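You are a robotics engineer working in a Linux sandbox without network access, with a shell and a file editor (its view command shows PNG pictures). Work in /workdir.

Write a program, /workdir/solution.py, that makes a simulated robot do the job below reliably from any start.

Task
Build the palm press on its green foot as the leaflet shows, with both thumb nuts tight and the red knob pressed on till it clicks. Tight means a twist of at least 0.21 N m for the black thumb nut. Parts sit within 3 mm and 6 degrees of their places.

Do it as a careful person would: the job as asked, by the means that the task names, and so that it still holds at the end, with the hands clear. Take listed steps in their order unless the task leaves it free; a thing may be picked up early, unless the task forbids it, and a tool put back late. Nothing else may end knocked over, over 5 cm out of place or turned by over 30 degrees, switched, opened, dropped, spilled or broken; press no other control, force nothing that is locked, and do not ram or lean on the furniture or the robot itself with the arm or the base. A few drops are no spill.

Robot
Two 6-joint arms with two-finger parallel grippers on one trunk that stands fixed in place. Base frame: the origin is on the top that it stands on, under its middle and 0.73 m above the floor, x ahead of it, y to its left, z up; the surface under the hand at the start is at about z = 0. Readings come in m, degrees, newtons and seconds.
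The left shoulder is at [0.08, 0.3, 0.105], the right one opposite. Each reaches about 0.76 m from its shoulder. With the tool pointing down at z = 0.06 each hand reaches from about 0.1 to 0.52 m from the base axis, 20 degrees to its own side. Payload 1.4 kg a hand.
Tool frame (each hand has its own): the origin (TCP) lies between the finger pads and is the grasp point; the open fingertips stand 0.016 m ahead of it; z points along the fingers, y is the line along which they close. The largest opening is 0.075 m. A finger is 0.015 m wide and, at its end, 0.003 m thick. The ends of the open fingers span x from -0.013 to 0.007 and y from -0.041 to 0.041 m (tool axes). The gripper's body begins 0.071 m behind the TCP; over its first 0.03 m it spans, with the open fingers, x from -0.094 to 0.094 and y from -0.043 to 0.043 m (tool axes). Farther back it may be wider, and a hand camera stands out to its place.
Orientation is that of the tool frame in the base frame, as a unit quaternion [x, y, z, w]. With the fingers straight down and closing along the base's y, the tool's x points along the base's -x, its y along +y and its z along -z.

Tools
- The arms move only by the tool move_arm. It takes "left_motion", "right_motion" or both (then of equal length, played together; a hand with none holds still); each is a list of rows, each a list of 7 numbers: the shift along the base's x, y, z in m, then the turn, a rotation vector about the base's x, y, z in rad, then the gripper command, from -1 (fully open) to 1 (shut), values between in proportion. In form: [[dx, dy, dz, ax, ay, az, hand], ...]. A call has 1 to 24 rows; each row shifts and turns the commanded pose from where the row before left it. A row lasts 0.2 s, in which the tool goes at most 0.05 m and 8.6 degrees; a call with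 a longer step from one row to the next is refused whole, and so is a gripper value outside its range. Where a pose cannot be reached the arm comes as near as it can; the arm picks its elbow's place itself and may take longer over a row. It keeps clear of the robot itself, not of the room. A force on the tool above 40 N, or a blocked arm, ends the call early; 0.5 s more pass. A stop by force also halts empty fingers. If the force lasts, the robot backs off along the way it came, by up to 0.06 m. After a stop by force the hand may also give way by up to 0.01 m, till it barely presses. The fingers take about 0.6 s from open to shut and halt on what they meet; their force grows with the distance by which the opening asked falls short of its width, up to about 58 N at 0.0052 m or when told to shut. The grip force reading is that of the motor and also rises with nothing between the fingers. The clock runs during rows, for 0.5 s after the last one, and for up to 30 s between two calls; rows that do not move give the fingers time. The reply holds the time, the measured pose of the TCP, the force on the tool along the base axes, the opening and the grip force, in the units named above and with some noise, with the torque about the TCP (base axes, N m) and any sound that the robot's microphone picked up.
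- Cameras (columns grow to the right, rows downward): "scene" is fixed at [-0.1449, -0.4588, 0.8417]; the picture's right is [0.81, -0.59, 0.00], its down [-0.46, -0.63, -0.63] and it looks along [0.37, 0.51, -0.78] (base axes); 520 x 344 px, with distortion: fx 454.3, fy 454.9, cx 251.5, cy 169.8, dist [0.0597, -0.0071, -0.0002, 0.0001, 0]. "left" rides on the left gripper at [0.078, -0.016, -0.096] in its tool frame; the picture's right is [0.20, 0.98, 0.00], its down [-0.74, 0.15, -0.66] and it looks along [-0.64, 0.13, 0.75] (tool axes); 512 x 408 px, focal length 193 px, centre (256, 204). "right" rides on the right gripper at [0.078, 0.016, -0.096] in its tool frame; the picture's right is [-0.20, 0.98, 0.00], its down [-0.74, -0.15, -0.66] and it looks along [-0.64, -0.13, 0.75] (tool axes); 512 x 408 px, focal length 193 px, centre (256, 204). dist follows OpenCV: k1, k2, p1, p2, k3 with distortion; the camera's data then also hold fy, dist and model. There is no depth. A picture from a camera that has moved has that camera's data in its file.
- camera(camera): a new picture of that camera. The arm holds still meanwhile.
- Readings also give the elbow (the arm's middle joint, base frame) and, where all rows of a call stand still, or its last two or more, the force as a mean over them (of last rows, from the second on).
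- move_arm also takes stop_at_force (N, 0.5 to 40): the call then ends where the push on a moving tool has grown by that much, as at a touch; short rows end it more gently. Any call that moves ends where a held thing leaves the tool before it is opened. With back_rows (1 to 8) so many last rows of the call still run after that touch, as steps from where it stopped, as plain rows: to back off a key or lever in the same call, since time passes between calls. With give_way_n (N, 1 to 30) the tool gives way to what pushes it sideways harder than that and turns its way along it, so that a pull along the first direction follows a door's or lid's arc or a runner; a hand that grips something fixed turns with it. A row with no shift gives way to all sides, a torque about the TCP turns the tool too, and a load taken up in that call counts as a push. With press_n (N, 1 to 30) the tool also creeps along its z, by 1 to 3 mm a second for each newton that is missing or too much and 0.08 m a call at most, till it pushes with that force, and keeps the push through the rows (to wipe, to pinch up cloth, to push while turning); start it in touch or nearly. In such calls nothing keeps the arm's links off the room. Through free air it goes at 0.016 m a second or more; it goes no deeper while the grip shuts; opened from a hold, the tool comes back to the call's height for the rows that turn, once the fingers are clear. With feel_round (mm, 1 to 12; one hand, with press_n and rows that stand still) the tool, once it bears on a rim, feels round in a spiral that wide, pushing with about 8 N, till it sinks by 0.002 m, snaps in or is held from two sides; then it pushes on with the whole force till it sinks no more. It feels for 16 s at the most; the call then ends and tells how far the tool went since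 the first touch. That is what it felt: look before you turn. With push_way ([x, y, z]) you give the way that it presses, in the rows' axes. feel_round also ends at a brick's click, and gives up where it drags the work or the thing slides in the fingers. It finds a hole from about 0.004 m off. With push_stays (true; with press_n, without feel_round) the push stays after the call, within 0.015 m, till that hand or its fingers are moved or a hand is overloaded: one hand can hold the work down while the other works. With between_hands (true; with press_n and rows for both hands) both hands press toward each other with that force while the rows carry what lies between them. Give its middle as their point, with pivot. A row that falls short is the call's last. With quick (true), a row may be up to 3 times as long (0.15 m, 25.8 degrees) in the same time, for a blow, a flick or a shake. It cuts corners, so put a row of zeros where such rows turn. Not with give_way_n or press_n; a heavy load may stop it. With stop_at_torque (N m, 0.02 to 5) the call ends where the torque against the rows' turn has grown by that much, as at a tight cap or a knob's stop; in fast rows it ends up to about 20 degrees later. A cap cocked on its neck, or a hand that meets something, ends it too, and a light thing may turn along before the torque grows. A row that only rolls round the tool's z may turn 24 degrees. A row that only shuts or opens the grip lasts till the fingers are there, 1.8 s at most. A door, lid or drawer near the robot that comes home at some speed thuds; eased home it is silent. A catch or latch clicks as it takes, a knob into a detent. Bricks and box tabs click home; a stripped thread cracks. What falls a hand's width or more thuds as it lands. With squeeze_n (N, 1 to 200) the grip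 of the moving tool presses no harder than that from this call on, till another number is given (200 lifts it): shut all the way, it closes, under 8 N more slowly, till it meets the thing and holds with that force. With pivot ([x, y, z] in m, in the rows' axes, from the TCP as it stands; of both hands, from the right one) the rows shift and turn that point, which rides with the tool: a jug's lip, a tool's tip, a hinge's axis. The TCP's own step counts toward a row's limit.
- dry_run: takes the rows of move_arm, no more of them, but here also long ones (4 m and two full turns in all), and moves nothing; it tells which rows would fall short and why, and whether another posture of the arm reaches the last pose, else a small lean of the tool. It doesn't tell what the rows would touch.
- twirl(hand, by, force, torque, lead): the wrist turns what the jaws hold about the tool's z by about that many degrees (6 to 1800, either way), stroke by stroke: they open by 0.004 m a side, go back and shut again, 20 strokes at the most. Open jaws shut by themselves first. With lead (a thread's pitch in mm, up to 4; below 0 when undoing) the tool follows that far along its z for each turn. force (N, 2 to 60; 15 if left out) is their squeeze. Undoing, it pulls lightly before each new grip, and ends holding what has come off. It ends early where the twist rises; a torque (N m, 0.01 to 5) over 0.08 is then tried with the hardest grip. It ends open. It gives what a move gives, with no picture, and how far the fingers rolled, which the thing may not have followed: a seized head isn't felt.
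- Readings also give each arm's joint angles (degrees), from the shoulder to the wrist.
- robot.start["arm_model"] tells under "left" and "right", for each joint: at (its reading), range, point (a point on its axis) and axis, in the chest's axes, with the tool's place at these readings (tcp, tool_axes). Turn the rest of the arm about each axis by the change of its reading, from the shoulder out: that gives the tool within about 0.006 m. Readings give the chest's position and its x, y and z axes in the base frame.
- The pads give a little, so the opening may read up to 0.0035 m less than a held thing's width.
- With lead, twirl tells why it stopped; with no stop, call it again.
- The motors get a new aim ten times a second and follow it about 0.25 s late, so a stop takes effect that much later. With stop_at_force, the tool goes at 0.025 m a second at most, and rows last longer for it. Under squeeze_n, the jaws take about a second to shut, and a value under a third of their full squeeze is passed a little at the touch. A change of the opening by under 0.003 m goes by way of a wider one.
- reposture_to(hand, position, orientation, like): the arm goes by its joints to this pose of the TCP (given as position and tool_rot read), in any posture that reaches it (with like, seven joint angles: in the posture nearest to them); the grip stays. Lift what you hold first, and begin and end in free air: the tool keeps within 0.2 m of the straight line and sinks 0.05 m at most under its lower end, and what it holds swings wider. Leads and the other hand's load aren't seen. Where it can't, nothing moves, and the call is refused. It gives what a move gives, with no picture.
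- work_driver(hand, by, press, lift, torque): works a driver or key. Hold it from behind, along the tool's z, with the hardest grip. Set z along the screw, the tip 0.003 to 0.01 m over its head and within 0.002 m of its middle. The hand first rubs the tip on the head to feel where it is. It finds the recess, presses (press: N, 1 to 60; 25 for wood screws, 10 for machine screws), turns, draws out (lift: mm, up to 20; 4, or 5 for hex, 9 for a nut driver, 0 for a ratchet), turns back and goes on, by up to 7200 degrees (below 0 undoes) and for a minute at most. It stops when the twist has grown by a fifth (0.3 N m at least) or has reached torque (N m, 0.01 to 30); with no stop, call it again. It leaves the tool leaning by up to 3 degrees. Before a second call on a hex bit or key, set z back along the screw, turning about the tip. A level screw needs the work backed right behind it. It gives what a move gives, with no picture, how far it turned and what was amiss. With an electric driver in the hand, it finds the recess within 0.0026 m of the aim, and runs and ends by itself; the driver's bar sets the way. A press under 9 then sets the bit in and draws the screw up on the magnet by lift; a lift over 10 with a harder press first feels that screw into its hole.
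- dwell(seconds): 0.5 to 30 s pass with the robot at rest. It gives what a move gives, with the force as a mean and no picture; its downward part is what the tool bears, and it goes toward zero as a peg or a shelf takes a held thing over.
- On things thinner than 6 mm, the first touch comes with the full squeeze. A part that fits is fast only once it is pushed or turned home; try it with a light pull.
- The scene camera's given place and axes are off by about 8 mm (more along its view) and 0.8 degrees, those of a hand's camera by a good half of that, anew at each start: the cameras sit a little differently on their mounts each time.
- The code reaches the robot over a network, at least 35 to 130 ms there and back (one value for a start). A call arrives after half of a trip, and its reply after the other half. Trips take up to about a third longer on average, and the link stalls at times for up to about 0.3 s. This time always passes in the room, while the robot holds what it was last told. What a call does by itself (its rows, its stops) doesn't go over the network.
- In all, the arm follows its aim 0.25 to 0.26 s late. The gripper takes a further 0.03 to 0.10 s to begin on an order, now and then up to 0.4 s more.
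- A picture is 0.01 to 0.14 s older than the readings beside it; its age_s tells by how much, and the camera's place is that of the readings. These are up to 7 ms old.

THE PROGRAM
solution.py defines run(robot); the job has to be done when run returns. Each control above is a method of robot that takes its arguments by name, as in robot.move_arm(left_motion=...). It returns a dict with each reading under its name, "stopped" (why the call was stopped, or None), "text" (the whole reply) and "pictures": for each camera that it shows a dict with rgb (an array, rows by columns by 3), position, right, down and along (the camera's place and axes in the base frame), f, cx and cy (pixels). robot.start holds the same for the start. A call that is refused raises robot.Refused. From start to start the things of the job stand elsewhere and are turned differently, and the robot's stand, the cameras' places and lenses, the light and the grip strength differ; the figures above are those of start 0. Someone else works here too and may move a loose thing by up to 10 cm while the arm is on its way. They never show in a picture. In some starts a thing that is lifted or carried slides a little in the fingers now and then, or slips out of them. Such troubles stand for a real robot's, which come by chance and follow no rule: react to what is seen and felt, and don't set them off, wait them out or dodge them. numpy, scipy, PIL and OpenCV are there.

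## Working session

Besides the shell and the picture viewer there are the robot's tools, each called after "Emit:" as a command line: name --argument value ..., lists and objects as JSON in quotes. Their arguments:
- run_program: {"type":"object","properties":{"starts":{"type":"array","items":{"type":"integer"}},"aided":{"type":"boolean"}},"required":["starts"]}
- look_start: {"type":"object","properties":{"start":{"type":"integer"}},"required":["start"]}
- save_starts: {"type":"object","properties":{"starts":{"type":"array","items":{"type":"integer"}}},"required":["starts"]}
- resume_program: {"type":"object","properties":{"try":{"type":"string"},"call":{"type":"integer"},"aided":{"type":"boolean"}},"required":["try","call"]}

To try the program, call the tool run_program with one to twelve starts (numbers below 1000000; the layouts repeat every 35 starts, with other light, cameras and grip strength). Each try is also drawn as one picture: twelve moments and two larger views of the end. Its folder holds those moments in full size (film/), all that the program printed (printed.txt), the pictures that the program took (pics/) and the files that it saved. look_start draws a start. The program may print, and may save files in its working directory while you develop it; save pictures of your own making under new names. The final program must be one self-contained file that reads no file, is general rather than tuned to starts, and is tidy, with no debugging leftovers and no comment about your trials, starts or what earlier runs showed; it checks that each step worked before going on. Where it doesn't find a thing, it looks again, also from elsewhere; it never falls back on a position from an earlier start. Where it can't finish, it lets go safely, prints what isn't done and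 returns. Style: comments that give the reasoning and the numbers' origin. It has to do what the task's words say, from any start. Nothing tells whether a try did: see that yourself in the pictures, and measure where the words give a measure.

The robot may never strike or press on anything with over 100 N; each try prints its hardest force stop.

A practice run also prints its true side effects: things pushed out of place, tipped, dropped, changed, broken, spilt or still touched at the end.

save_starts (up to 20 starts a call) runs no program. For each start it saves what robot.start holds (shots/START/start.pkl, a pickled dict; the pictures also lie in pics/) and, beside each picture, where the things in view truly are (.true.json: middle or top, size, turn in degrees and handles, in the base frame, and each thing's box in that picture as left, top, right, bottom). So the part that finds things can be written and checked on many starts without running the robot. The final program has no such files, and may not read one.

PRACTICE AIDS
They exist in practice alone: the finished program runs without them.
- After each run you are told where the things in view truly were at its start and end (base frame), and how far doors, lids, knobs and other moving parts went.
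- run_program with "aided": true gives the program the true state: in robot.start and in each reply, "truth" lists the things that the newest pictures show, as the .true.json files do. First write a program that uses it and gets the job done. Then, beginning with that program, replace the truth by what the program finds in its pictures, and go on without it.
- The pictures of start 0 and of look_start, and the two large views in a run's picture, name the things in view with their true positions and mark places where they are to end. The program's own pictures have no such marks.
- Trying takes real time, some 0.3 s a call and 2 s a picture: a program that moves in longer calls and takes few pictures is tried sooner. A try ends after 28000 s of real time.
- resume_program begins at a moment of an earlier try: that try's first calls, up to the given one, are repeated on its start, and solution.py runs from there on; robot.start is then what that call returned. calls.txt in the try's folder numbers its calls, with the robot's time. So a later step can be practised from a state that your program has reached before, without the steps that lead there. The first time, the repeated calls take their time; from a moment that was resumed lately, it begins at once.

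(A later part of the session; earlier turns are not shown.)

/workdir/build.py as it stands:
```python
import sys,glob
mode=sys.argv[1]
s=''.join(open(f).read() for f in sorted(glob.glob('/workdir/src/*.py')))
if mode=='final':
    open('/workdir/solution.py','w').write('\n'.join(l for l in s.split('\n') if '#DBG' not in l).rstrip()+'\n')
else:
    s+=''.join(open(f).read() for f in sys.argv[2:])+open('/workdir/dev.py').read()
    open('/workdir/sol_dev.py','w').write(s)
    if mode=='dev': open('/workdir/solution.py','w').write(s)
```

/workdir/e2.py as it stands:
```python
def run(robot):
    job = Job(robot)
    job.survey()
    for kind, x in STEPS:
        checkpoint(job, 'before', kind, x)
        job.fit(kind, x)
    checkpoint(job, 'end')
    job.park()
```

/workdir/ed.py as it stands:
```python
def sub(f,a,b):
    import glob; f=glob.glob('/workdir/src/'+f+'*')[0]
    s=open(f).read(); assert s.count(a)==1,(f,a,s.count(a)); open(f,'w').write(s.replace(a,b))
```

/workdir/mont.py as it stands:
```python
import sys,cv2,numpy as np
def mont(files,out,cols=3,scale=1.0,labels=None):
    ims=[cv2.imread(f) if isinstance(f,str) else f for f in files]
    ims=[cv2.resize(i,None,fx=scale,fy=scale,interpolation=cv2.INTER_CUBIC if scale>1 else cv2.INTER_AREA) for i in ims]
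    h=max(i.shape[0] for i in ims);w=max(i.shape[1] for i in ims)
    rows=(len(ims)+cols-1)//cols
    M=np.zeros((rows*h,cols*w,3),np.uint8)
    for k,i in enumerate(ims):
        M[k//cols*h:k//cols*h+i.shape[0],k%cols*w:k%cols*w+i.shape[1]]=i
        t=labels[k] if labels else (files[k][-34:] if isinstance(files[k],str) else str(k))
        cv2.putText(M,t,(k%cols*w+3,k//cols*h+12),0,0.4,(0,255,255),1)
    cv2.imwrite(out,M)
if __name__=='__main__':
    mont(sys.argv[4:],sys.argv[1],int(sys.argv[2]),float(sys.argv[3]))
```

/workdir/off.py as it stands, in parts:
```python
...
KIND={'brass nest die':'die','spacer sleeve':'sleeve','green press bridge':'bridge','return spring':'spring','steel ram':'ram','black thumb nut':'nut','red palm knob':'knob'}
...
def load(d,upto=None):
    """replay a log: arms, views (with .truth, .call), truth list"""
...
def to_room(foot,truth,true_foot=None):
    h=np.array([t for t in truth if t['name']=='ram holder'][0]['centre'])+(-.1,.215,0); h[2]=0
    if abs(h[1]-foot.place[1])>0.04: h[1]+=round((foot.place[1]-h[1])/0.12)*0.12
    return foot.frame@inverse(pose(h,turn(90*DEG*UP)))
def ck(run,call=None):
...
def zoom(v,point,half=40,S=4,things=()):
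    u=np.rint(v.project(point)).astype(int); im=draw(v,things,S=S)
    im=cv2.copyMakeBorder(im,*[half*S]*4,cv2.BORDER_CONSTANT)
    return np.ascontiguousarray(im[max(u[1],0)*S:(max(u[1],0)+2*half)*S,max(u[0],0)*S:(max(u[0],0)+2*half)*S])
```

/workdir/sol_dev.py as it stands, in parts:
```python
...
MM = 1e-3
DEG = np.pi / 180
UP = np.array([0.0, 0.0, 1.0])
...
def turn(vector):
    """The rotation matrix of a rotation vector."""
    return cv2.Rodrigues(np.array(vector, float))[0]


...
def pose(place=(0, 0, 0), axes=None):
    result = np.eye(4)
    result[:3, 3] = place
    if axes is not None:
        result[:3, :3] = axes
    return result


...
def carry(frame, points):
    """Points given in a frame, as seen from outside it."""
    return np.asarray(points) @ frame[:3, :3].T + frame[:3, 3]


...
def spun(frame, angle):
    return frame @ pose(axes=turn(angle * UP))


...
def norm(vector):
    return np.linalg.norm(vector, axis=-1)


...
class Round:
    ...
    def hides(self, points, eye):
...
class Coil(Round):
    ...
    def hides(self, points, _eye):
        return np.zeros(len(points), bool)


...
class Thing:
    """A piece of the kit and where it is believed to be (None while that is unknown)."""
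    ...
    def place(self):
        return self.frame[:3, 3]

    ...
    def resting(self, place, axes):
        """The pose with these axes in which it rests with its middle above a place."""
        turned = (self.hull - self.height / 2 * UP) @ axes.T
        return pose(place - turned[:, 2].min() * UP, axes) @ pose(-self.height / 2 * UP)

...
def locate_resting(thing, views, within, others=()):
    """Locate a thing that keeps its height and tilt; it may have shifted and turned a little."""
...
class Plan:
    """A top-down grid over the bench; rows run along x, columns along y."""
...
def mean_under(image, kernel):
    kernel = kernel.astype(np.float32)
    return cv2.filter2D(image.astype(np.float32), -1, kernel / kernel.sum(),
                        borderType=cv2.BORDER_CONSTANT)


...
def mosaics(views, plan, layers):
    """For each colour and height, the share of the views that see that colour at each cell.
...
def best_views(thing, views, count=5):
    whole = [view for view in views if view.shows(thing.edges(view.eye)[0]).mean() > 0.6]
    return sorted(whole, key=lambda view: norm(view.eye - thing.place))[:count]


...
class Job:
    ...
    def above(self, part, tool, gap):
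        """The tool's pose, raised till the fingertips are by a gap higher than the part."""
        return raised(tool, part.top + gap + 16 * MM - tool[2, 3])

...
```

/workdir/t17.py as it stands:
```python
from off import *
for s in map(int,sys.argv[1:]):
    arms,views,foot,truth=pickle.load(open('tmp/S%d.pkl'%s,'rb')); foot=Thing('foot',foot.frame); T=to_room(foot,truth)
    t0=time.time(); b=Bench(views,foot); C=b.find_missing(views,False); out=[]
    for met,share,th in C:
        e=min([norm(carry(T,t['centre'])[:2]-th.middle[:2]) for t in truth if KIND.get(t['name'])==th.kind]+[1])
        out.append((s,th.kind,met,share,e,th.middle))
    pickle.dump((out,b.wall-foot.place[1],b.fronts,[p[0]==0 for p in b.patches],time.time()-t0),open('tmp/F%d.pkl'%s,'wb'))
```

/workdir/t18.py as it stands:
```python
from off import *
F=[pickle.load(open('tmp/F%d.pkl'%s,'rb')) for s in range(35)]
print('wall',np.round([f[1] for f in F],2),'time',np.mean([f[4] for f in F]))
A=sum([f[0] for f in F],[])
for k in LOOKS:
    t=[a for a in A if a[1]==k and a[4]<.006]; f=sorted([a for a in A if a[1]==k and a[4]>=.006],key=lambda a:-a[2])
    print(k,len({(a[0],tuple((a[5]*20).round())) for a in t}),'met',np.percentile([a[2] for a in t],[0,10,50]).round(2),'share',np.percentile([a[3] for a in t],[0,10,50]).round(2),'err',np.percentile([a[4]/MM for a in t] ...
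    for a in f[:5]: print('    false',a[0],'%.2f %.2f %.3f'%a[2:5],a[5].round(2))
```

```bash
cd /workdir && export OMP_NUM_THREADS=1 OPENBLAS_NUM_THREADS=1 && python3 build.py x e2.py && cat > t19.py <<'E'
from off import *
P=[];O=collections.defaultdict(list)
for s in range(35):
    arms,views,foot,truth=pickle.load(open('tmp/S%d.pkl'%s,'rb')); T=to_room(foot,truth)
    h=[t for t in truth if t['name']=='ram holder']
    print(s,foot.place[:2].round(3),T[:2,3].round(3),h[0]['centre'][:2],end=' | ' if s%2==0 else '\n')
    for t in truth:
        p=carry(T,t['centre']); 
        (P if t['name'] in KIND else O[t['name']]).append((p[0],p[0]-foot.place[0],p[1]-foot.place[1],p[2]))
P=np.array(P);print();print(P.min(0),P.max(0))
for k,v in O.items(): print(k,len(v),np.min(v,0),np.max(v,0))
E
python3 t19.py
```

```text
0 [ 0.273 -0.036] [-0.007  0.   ] [0.38, -0.255] | 1 [0.234 0.11 ] [0.003 0.002] [0.33, -0.105]
2 [0.279 0.112] [-0.    -0.001] [0.38, -0.105] | 3 [0.283 0.064] [0.003 0.004] [0.38, -0.155]
4 [0.264 0.005] [-0.016 -0.003] [0.38, -0.205] | 5 [0.229 0.064] [ 0.001 -0.002] [0.33, -0.155]
6 [0.282 0.006] [0.002 0.002] [0.38, -0.205] | 7 [ 0.283 -0.053] [0.005 0.002] [0.38, -0.255]
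8 [0.275 0.055] [0.014 0.009] [0.36, -0.045] | 9 [0.221 0.058] [-0.01   0.002] [0.33, -0.155]
10 [0.281 0.066] [ 0.003 -0.002] [0.38, -0.155] | 11 [0.223 0.064] [-0.006  0.002] [0.33, -0.155]
12 [ 0.288 -0.041] [0.008 0.001] [0.38, -0.255] | 13 [0.27  0.111] [-0.01 -0.  ] [0.38, -0.105]
14 [0.289 0.057] [0.008 0.001] [0.38, -0.155] | 15 [0.28  0.059] [-0.001  0.004] [0.38, -0.155]
16 [0.235 0.009] [0.005 0.001] [0.33, -0.205] | 17 [ 0.281 -0.14 ] [-0.    -0.003] [0.38, -0.355]
18 [0.279 0.066] [ 0. -0.] [0.38, -0.155] | 19 [0.229 0.108] [-0.003  0.002] [0.33, -0.105]
20 [0.285 0.06 ] [0.005 0.   ] [0.38, -0.155] | 21 [ 0.282 -0.045] [0.003 0.001] [0.38, -0.255]
22 [0.288 0.105] [ 0.006 -0.002] [0.38, -0.105] | 23 [ 0.217 -0.295] [-0.004  0.002] [0.33, -0.505]
24 [0.275 0.062] [-0.004 -0.002] [0.38, -0.155] | 25 [0.271 0.161] [-0.008  0.001] [0.38, -0.055]
26 [0.284 0.063] [0.004 0.002] [0.38, -0.155] | 27 [0.277 0.166] [ 0.001 -0.   ] [0.38, -0.055]
28 [ 0.278 -0.036] [-0.002  0.   ] [0.38, -0.255] | 29 [0.227 0.007] [-0.004  0.002] [0.33, -0.205]
30 [0.273 0.163] [-0.002 -0.004] [0.38, -0.055] | 31 [0.299 0.16 ] [ 0.021 -0.004] [0.38, -0.055]
32 [0.27 0.  ] [-0.01   0.001] [0.38, -0.205] | 33 [ 0.281 -0.045] [0.002 0.001] [0.38, -0.255]
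34 [0.276 0.062] [-0.003  0.001] [0.38, -0.155] | 
[ 0.028 -0.207 -0.377  0.008] [0.48  0.209 0.324 0.051]
big plunger 140 [ 0.214 -0.017  0.317  0.016] [0.407 0.131 0.333 0.016]
short steel spring coils 137 [ 0.212 -0.018  0.361  0.016] [0.409 0.132 0.377 0.016]
ram holder 35 [ 0.311  0.088 -0.22   0.019] [ 0.402  0.106 -0.096  0.019]
short steel spring 61 [ 0.221 -0.015  0.361  0.009] [0.409 0.132 0.375 0.009]
spring and plunger holder 35 [0.27  0.039 0.342 0.006] [0.351 0.074 0.354 0.006]
return spring coils 35 [ 0.044 -0.173 -0.311  0.023] [0.43  0.143 0.167 0.023]
set of cord locks leaflet 23 [0.494 0.247 0.525 0.133] [0.576 0.293 0.548 0.133]
palm press leaflet 35 [ 0.504  0.268 -0.099  0.133] [0.602 0.321 0.099 0.133]
red barrel tray 3 [0.274 0.026 0.732 0.006] [0.357 0.075 0.735 0.006]
```

```bash
cd /workdir && export OMP_NUM_THREADS=1 OPENBLAS_NUM_THREADS=1 && python3 - <<'E'
s=open('off.py').read()
s=s.replace("    if abs(h[1]-foot.place[1])>0.04: h[1]+=round((foot.place[1]-h[1])/0.12)*0.12\n","    if abs(h[1]-foot.place[1])>0.04: h[:2]=.28,.06\n")
open('off.py','w').write(s)
E
cat > t20.py <<'E'
from off import *
ims=[];lab=[]
for s in map(int,sys.argv[1:]):
    arms,views,foot,truth=pickle.load(open('tmp/S%d.pkl'%s,'rb')); foot=Thing('foot',foot.frame); T=to_room(foot,truth)
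    plan=Plan((-0.06,foot.place[1]-.5),(.62,foot.place[1]+.45),2*MM)
    M=mosaics(views,plan,[('steel',h*MM) for h in (15,50,85)])
    for m,h in zip(M,('spring','sleeve','ram')):
        im=cv2.cvtColor((m*255).astype(np.uint8),cv2.COLOR_GRAY2BGR)
        for t in truth:
            if KIND.get(t['name'])==h: cv2.circle(im,tuple(np.rint((carry(T,t['centre'])[:2]-plan.least)/plan.cell).astype(int)[::-1].tolist()),16,(0,255,255))
        ims.append(im[::-1,::-1].copy());lab.append('%d %s'%(s,h))
mont(ims,'tmp/m.png',3,1,lab)
E
python3 t20.py 3 22 23
```

```text
(no output)
```

View /workdir/tmp/m.png

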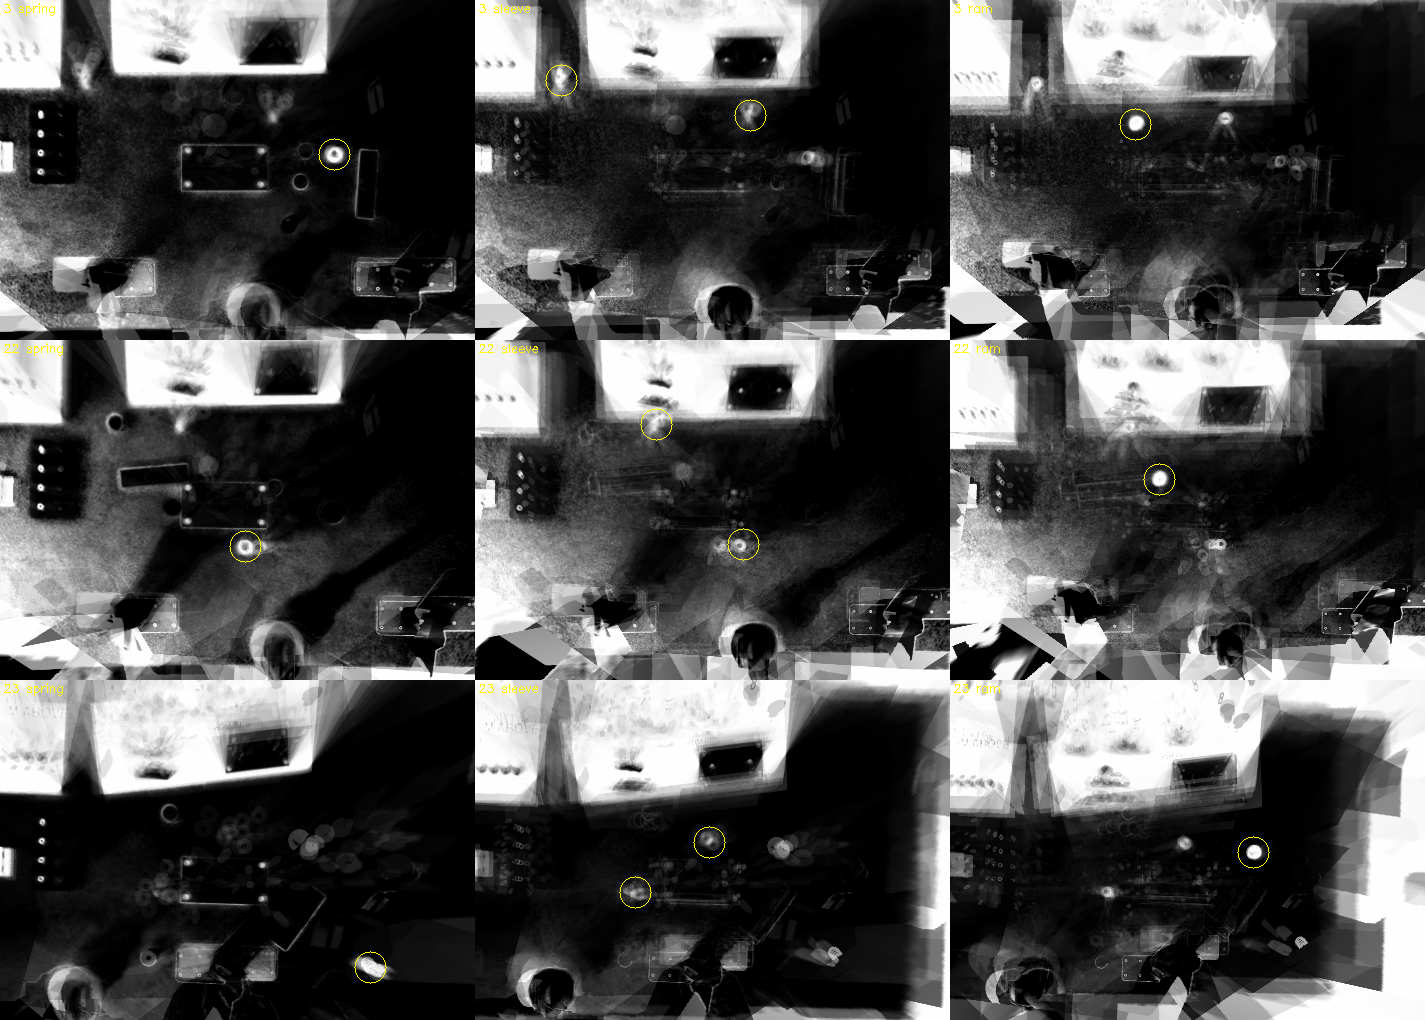

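```bash
cd /workdir && sed -n 1,75p src_v3/f_search.py && grep -n "def find_missing" -A45 src_v3/f_search.py
```

```text
# ---------------------------------------------------------------- finding things

# What each part looks like from above, in mm: height and radius of its clearest circle,
# and the colours between pairs of radii at that height.
LOOKS = {
    "bridge": (24, 7.5, [("hole", 0, 5), ("green", 13, 17)]),
    "die": (20, 12.6, [("brass", 0, 11)]),
    "knob": (25, 20.8, [("red", 0, 18)]),
    "nut": (15, 14.7, [("hole", 0, 3), ("black", 6, 13)]),
    "sleeve": (75, 11, [("hole", 0, 3), ("steel", 6.5, 10)]),
    "ram": (90, 14, [("steel", 0, 13)]),
    "spring": (29, 11.5, [("steel", 9, 11.5), ("ground", 17, 22)]),
}
# How freely a fit may move a thing that stands on the bench.
STANDING = [10 * MM, 10 * MM, 0.3 * MM, 0.1 * DEG, 0.1 * DEG, 10 * DEG]


def mosaics(views, plan, heights):
    """The views' tones laid onto level planes and averaged, steep and near views first.

    Only what truly lies in a plane comes out sharp in it.
    """
    sums = np.zeros((len(heights), *plan.places.shape[:2], 4), np.float32)
    for view in views:
        rows, columns = np.indices(view.clear.shape)
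        rays = np.dstack([columns - view.centre[0], rows - view.centre[1], view.focus + 0 * rows])
        steep = np.maximum(-rays @ view.frame[2, :3] / norm(rays), 0)
        weight = (view.clear * steep ** 4 / view.eye[2] ** 2).astype(np.float32)
        weighted = cv2.merge([tone * weight for tone in view.tones()] + [weight])
        lens = np.array([[view.focus, 0, view.centre[0]], [0, view.focus, view.centre[1]], UP])
        for total, height in zip(sums, heights):
            cells = [[0, plan.cell, plan.least[0]], [plan.cell, 0, plan.least[1]], height * UP, UP]
            total += cv2.warpPerspective(weighted, lens @ inverse(view.frame)[:3] @ cells,
                                         total.shape[1::-1],
                                         flags=cv2.INTER_LINEAR | cv2.WARP_INVERSE_MAP)
    return np.moveaxis(sums[..., :3] / (sums[..., 3:] + 1e-3), -1, 1)


def circle_scores(tones, plan, radius):
    """How well the edges round each cell run along a circle: 1 at best, 0 for clutter."""
    doubled, strength = 0, 0
    for tone, scale in zip(tones, (1, 2, 3)):  # hues vary less than brightness does
        down, right = np.gradient(scale * cv2.GaussianBlur(tone, (0, 0), 0.7), plan.cell / MM)
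        doubled, strength = doubled + (down + 1j * right) ** 2, strength + down ** 2 + right ** 2
    doubled /= strength + 0.012 ** 2  # grain makes slopes of about 1 % per mm
    x, y = plan.offsets(radius + 2 * MM)
    ring = abs(np.hypot(x, y) - radius) < 1.2 * MM
    kernel = ring * np.exp(2j * np.arctan2(y, x)) / ring.sum()
    return sum(cv2.filter2D(part(doubled).astype(np.float32), -1, part(kernel).astype(np.float32))
               for part in (np.real, np.imag))


def look_scores(kind, tones, plan):
    """How much each cell of the mosaic at the kind's height looks like that part's middle."""
    _, radius, zones = LOOKS[kind]
    scores = np.maximum(circle_scores(tones, plan, radius * MM), 0)
    for colour, inner, outer in zones:
        out = np.hypot(*plan.offsets(outer * MM)) / MM
        scores *= mean_under(COLOURS[colour](*tones), (out >= inner) & (out <= outer))
    return scores


def bridge_heading(tones, plan, place):
    """The direction in which green runs on both sides of the bushing."""
    headings = DEG * np.arange(0, 180, 2)
    top = [(x, y, 0) for x in range(-60, 61, 6) for y in range(-18, 19, 3)]
    cells = np.array([(MM * np.array(top) @ turn(heading * UP).T)[:, :2] + place - plan.least
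                      for heading in headings]) / plan.cell
    return headings[sample(COLOURS["green"](*tones), cells[..., ::-1]).sum(1).argmax()]


def sightings(kinds, views, plan, free):
    """Likely places of parts on the free cells of the plan, as (score, thing), best first."""
    found = []
    for kind, tones in zip(kinds, mosaics(views, plan, [LOOKS[kind][0] * MM for kind in kinds])):
174:    def find_missing(self, views, plan=None):
175-        """Give each part whose place is unknown the best place that the views bear out."""
176-        missing, plan = [part for part in self.parts if part.frame is None], plan or self.plan
177-        free, checked = self.free_cells(plan, 5 * MM), []
178-        for score, thing in sightings(sorted({part.kind for part in missing}), views, plan, free):
179-            if score > 0.25:
180-                thing, met = fit_thing(thing, best_views(thing, views), STANDING, (4, 3, 2, 2),
181-                                       self.things())
182-                checked.append((score * met, thing))
183-        for score, thing in sorted(checked, key=lambda each: -each[0]):
184-            for part in missing:
185-                # True parts reach 0.15 and more, chance likenesses stay under 0.12.
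186-                if (part.frame is None and part.kind == thing.kind and score > 0.135
187-                        and self.distance(np.array([thing.place + 5 * MM * UP]))[0] > 3 * MM):
188-                    part.frame = thing.frame
189-                    note('found', part.kind, part.place, score)  #DBG
190-
191-
```

```bash
cd /workdir && export OMP_NUM_THREADS=1 OPENBLAS_NUM_THREADS=1 && python3 - <<'E'
from ed import sub
sub('f_','''# Each part's colour from above, and the tilts about its x axis at which it can come to rest.
LOOKS = {"bridge": ("green", (0, 180)), "die": ("brass", (0, 90, 180)),
         "knob": ("red", (0, 59.5, 90, 180)), "nut": ("black", (0, 90, 180)),
         "sleeve": ("steel", (0, 90)), "ram": ("steel", (0, 84.3)), "spring": ("steel", (0, 90))}
''','''# Each part's colour, the tilts about its x axis at which it can come to rest, and for each
# of them the height in mm of what then shows from above.
LOOKS = {"bridge": ("green", {0: 16, 90: 36, 173: 20}), "die": ("brass", {0: 20, 90: 18, 180: 20}),
         "knob": ("red", {0: 24, 59.5: 24, 180: 16}), "nut": ("black", {0: 15, 90: 22, 180: 10}),
         "sleeve": ("steel", {0: 75, 90: 16}), "ram": ("steel", {0: 89, 84.3: 14}),
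         "spring": ("steel", {0: 22, 90: 15})}
''')
sub('f_','''    return sums[..., 0] / (sums[..., 1] + 1e-3)
''','''    return sums[..., 0] / (sums[..., 1] + 0.1)
''')
sub('f_','''    flat, scores = Thing(thing.kind, thing.frame), []
    headings = DEG * np.arange(0, 360, 360 if thing.looks_round else 10)
    for heading in headings:
        outline = carry(pose(axes=turn(heading * UP)) @ flat.frame, flat.hull)[:, 1::-1] / plan.cell
''','''    headings, scores = DEG * np.arange(0, 360, 360 if thing.looks_round else 10), []
    for heading in headings:
        outline = carry(spun(pose(), heading) @ thing.frame, thing.hull)[:, 1::-1] / plan.cell
''')
sub('f_','for _ in range(5):\n        heading','for _ in range(10):\n        heading')
sub('f_','''        missing, plan = [part for part in self.parts if part.frame is None], self.plan
''','''        missing = [part for part in self.parts if part.frame is None]
        plan = Plan((-0.03, self.foot.place[1] - 0.5), (0.6, self.foot.place[1] + 0.45), 2 * MM)
''')
sub('f_','''            colour, tilts = LOOKS[kind]
            for tilt in tilts if fallen else [0]:
                thing = Thing(kind)
                thing.frame = thing.resting(floor * UP, turn([tilt * DEG, 0, 0]))
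                hull = carry(thing.frame, thing.hull)
                guesses.append((thing, floors[floor]))
                layers.append((colour, np.median(hull[~thing.hides(hull, 0.3 * UP), 2])))
''','''            colour, heights = LOOKS[kind]
            for tilt in heights if fallen else [0]:
                thing = Thing(kind)
                thing.frame = thing.resting(floor * UP, turn([tilt * DEG, 0, 0]))
                guesses.append((thing, floors[floor]))
                layers.append((colour, floor + heights[tilt] * MM))
''')
E
python3 build.py x e2.py && sed -i 's/key=lambda a:-a\[2\])/key=lambda a:-a[2]*a[3]**.5)/' t18.py && (python3 t17.py $(seq 0 2 34) & python3 t17.py $(seq 1 2 33); wait) && python3 t18.py
```

```text
wall [-0.61 -0.61 -0.61 -0.62 -0.61 -0.61 -0.61 -0.62 -0.61 -0.61 -0.61 -0.61 -0.61 -0.61 -0.61 -0.61 -0.61 -0.62 -0.61 -0.64 -0.61 -0.61 -0.61 -0.51 -0.61 -0.61 -0.61 -0.62 -0.61 -0.61 -0.62 -0.61 -0.61
 -0.61 -0.61] time 9.169112260001047
bridge 35 met [0.22 0.29 0.52] share [0.27 0.61 0.68] err [0.7 5.7]
    false 15 0.28 0.56 0.009 [ 0.16 -0.04  0.01]
    false 24 0.28 0.58 0.015 [0.18 0.02 0.01]
    false 21 0.26 0.58 0.013 [ 0.12 -0.14  0.01]
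    false 25 0.27 0.51 0.009 [0.14 0.02 0.01]
    false 24 0.25 0.57 0.014 [0.18 0.05 0.01]
die 35 met [0.13 0.22 0.46] share [0.15 0.17 0.66] err [0.8 6. ]
    false 26 0.25 0.22 0.167 [0.16 0.05 0.01]
    false 27 0.25 0.22 0.222 [ 0.09 -0.03  0.01]
    false 15 0.26 0.19 0.323 [ 0.15 -0.03  0.01]
    false 14 0.26 0.19 0.457 [ 0.15 -0.1   0.01]
    false 28 0.22 0.24 0.370 [ 0.35 -0.15  0.01]
knob 38 met [0.15 0.2  0.54] share [0.26 0.32 0.77] err [0.7 5.9]
    false 22 0.25 0.41 0.007 [ 0.27 -0.12  0.01]
    false 25 0.25 0.39 0.007 [ 0.29 -0.2   0.01]
    false 26 0.25 0.40 0.007 [ 0.3  -0.08  0.01]
    false 20 0.24 0.40 0.011 [ 0.25 -0.29  0.01]
    false 29 0.22 0.44 0.007 [ 0.25 -0.21  0.01]
nut 70 met [0.44 0.5  0.55] share [0.64 0.75 0.8 ] err [0.5 1.2]
    false 0 0.22 0.32 0.008 [0.36 0.06 0.01]
    false 25 0.21 0.26 0.009 [0.14 0.35 0.01]
    false 9 0.14 0.41 0.203 [ 0.07 -0.21  0.01]
    false 26 0.14 0.43 0.243 [0.09 0.22 0.01]
    false 16 0.13 0.46 0.097 [0.09 0.21 0.01]
sleeve 67 met [0.28 0.36 0.41] share [0.49 0.64 0.72] err [0.5 1.7]
    false 27 0.18 0.54 0.220 [ 0.22 -0.02  0.04]
    false 15 0.17 0.59 0.134 [ 0.23 -0.17  0.04]
    false 6 0.17 0.51 0.111 [0.36 0.12 0.04]
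    false 31 0.16 0.58 0.179 [0.37 0.01 0.04]
    false 34 0.15 0.64 0.326 [ 0.4  -0.23  0.04]
ram 34 met [0.27 0.3  0.37] share [0.46 0.74 0.83] err [0.6 1.4]
    false 2 0.11 0.46 0.268 [0.39 0.36 0.05]
    false 30 0.11 0.46 0.285 [0.25 0.39 0.05]
    false 3 0.10 0.44 0.221 [0.46 0.34 0.05]
    false 31 0.10 0.45 0.287 [0.36 0.3  0.05]
    false 14 0.09 0.47 0.311 [0.27 0.5  0.05]
spring 28 met [0.06 0.16 0.24] share [0.51 0.52 0.58] err [0.9 5. ]
    false 33 0.20 0.64 0.413 [0.33 0.39 0.01]
    false 21 0.20 0.63 0.465 [0.33 0.39 0.01]
    false 28 0.19 0.64 0.603 [0.32 0.4  0.01]
    false 7 0.19 0.63 0.467 [0.35 0.38 0.01]
    false 33 0.19 0.58 0.402 [0.29 0.39 0.01]
```

```bash
cd /workdir && export OMP_NUM_THREADS=1 OPENBLAS_NUM_THREADS=1 && cat > t21.py <<'E'
from off import *
ims=[];lab=[]
for s in range(35):
    F=pickle.load(open('tmp/F%d.pkl'%s,'rb'))[0]
    arms,views,foot,truth=pickle.load(open('tmp/S%d.pkl'%s,'rb')); T=to_room(foot,truth)
    for t in truth:
        k=KIND.get(t['name'])
        if k in('spring','sleeve','ram'):
            p=carry(T,t['centre']); c=[a for a in F if a[1]==k and norm(a[5][:2]-p[:2])<.012]
            if not c or max(a[2] for a in c)<.2:
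                th=Thing(k,pose([*p[:2],0])); V=best_views(th,views)
                print(s,k,p[:2].round(2),[np.round(a[2:5],3) for a in c],'direct %.2f'%locate_resting(th,V,3*MM)[1],np.round([norm(v.eye-p) for v in V],2))
                for v in V[:2]: ims.append(zoom(v,p,25,3)); lab.append('%d %s'%(s,k))
mont(ims,'tmp/m.png',8,1,lab)
E
python3 t21.py
```

```text
0 spring [ 0.21 -0.  ] [] direct 0.24 [0.24 0.25 0.27 0.28 0.28]
2 spring [0.38 0.12] [array([0.193, 0.604, 0.001])] direct 0.19 [0.29 0.29 0.3  0.33 0.33]
2 ram [0.45 0.1 ] [] direct 0.41 [0.3  0.33 0.33 0.33 0.34]
3 spring [ 0.31 -0.16] [array([0.192, 0.526, 0.001])] direct 0.19 [0.31 0.32 0.32 0.33 0.34]
4 spring [ 0.4  -0.02] [array([0.164, 0.613, 0.   ])] direct 0.17 [0.27 0.28 0.29 0.29 0.31]
6 sleeve [0.43 0.04] [] direct 0.38 [0.28 0.32 0.34 0.35 0.35]
7 spring [ 0.37 -0.09] [array([0.179, 0.582, 0.003])] direct 0.18 [0.28 0.29 0.29 0.32 0.33]
10 spring [ 0.17 -0.15] [] direct 0.23 [0.27 0.32 0.32 0.33 0.33]
12 spring [ 0.43 -0.32] [array([0.162, 0.609, 0.002])] direct 0.16 [0.35 0.38 0.39 0.39 0.4 ]
14 spring [ 0.41 -0.09] [array([0.119, 0.599, 0.005])] direct 0.12 [0.31 0.34 0.34 0.35 0.37]
15 spring [ 0.29 -0.16] [array([0.193, 0.578, 0.003])] direct 0.20 [0.32 0.32 0.34 0.34 0.35]
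19 spring [ 0.24 -0.02] [array([0.174, 0.584, 0.   ])] direct 0.18 [0.26 0.29 0.3  0.3  0.33]
21 sleeve [0.41 0.09] [] direct 0.40 [0.28 0.31 0.33 0.36 0.37]
22 spring [0.21 0.06] [] direct 0.22 [0.27 0.28 0.28 0.29 0.29]
23 spring [ 0.04 -0.59] [array([0.077, 0.606, 0.006]), array([0.064, 0.519, 0.004])] direct 0.09 [0.45 0.46 0.5  0.62 0.63]
24 sleeve [0.42 0.12] [] direct 0.39 [0.24 0.29 0.33 0.34 0.36]
25 spring [0.4  0.28] [array([0.159, 0.579, 0.002])] direct 0.16 [0.34 0.35 0.35 0.36 0.37]
27 spring [0.14 0.22] [] direct 0.27 [0.24 0.24 0.25 0.29 0.3 ]
30 spring [ 0.35 -0.11] [] direct 0.22 [0.33 0.35 0.36 0.38 0.4 ]
31 spring [ 0.43 -0.13] [] direct 0.12 [0.37 0.37 0.38 0.39 0.39]
33 spring [0.17 0.01] [] direct 0.25 [0.25 0.27 0.27 0.28 0.29]
```

View /workdir/tmp/m.png

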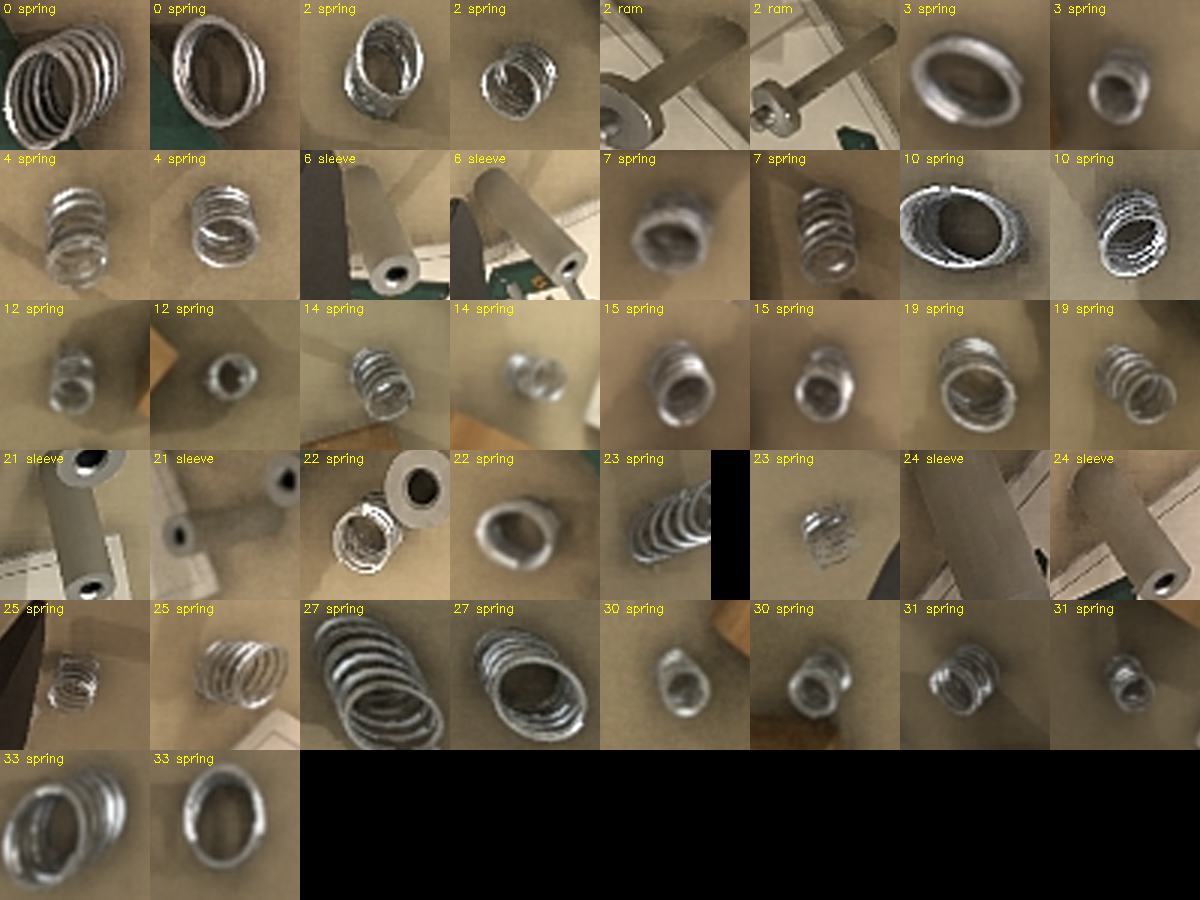

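```bash
cd /workdir && export OMP_NUM_THREADS=1 OPENBLAS_NUM_THREADS=1 && python3 - <<'E'
from ed import sub
sub('f_','self.foot.place[1] + 0.45), 2 * MM)','self.foot.place[1] + 0.4), 2 * MM)')
sub('f_','''        scores.append(mean_under(shares, inside)
                      - 0.7 * mean_under(shares, (beyond > 3 * MM) & (beyond < 9 * MM)))
''','''        scores.append(mean_under(shares, inside)
                      * mean_under(1 - shares, (beyond > 3 * MM) & (beyond < 9 * MM)))
''')
E
python3 build.py x e2.py && sed -i 's/a\[4\]>=.006\]/a[4]>=.025]/' t18.py && (python3 t17.py $(seq 0 2 34) & python3 t17.py $(seq 1 2 33); wait) && python3 t18.py | tail -n +3 | grep -A5 "^sleeve\|^ram\|^spring"; python3 t21.py
```

```text
sleeve 65 met [0.28 0.37 0.42] share [0.42 0.6  0.69] err [0.5 1.7]
    false 27 0.18 0.51 0.220 [ 0.22 -0.02  0.04]
    false 15 0.17 0.57 0.134 [ 0.23 -0.17  0.04]
    false 31 0.16 0.55 0.179 [0.37 0.01 0.04]
    false 34 0.15 0.60 0.326 [ 0.4  -0.23  0.04]
    false 6 0.17 0.46 0.111 [0.36 0.12 0.04]
ram 33 met [0.28 0.32 0.37] share [0.59 0.7  0.8 ] err [0.6 1.4]
    false 8 0.14 0.45 0.437 [0.21 0.37 0.05]
    false 26 0.12 0.43 0.230 [0.4  0.25 0.05]
    false 18 0.13 0.38 0.075 [0.22 0.1  0.05]
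    false 18 0.12 0.46 0.102 [0.27 0.26 0.05]
    false 21 0.12 0.41 0.428 [0.34 0.09 0.05]
spring 37 met [0.06 0.1  0.22] share [0.41 0.42 0.49] err [1.1 5.9]
    false 24 0.16 0.50 0.135 [0.37 0.3  0.01]
    false 2 0.15 0.45 0.236 [0.39 0.35 0.01]
    false 34 0.14 0.43 0.177 [0.3  0.25 0.01]
    false 16 0.14 0.44 0.500 [0.33 0.26 0.01]
    false 18 0.13 0.44 0.503 [0.27 0.26 0.01]
2 spring [0.38 0.12] [array([0.193, 0.523, 0.001]), array([0.095, 0.427, 0.005])] direct 0.19 [0.29 0.29 0.3  0.33 0.33]
2 ram [0.45 0.1 ] [] direct 0.41 [0.3  0.33 0.33 0.33 0.34]
3 spring [ 0.31 -0.16] [array([0.192, 0.473, 0.001]), array([0.095, 0.432, 0.008])] direct 0.19 [0.31 0.32 0.32 0.33 0.34]
4 spring [ 0.4  -0.02] [array([0.151, 0.541, 0.003]), array([0.11 , 0.436, 0.005])] direct 0.17 [0.27 0.28 0.29 0.29 0.31]
6 sleeve [0.43 0.04] [] direct 0.38 [0.28 0.32 0.34 0.35 0.35]
7 spring [ 0.37 -0.09] [array([0.179, 0.487, 0.003]), array([0.115, 0.41 , 0.003])] direct 0.18 [0.28 0.29 0.29 0.32 0.33]
12 spring [ 0.43 -0.32] [array([0.162, 0.533, 0.002]), array([0.111, 0.423, 0.006])] direct 0.16 [0.35 0.38 0.39 0.39 0.4 ]
14 spring [ 0.41 -0.09] [array([0.118, 0.482, 0.006]), array([0.086, 0.41 , 0.005])] direct 0.12 [0.31 0.34 0.34 0.35 0.37]
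15 spring [ 0.29 -0.16] [array([0.193, 0.494, 0.003]), array([0.05 , 0.444, 0.008])] direct 0.20 [0.32 0.32 0.34 0.34 0.35]
19 spring [ 0.24 -0.02] [array([0.174, 0.516, 0.   ])] direct 0.18 [0.26 0.29 0.3  0.3  0.33]
21 sleeve [0.41 0.09] [] direct 0.40 [0.28 0.31 0.33 0.36 0.37]
22 sleeve [0.45 0.19] [] direct 0.34 [0.28 0.33 0.34 0.36 0.37]
23 spring [ 0.04 -0.59] [array([0.075, 0.543, 0.009]), array([0.06 , 0.445, 0.006])] direct 0.09 [0.45 0.46 0.5  0.62 0.63]
24 sleeve [0.42 0.12] [] direct 0.39 [0.24 0.29 0.33 0.34 0.36]
25 spring [0.4  0.28] [array([0.159, 0.456, 0.002])] direct 0.16 [0.34 0.35 0.35 0.36 0.37]
30 spring [ 0.35 -0.11] [array([0.198, 0.446, 0.001]), array([0.097, 0.417, 0.005])] direct 0.22 [0.33 0.35 0.36 0.38 0.4 ]
30 ram [0.43 0.17] [] direct 0.26 [0.25 0.27 0.3  0.34 0.33]
31 sleeve [0.44 0.17] [] direct 0.34 [0.26 0.3  0.31 0.32 0.35]
31 spring [ 0.43 -0.13] [array([0.122, 0.449, 0.004]), array([0.09 , 0.426, 0.004])] direct 0.12 [0.37 0.37 0.38 0.39 0.39]
33 spring [0.17 0.01] [] direct 0.25 [0.25 0.27 0.27 0.28 0.29]
```

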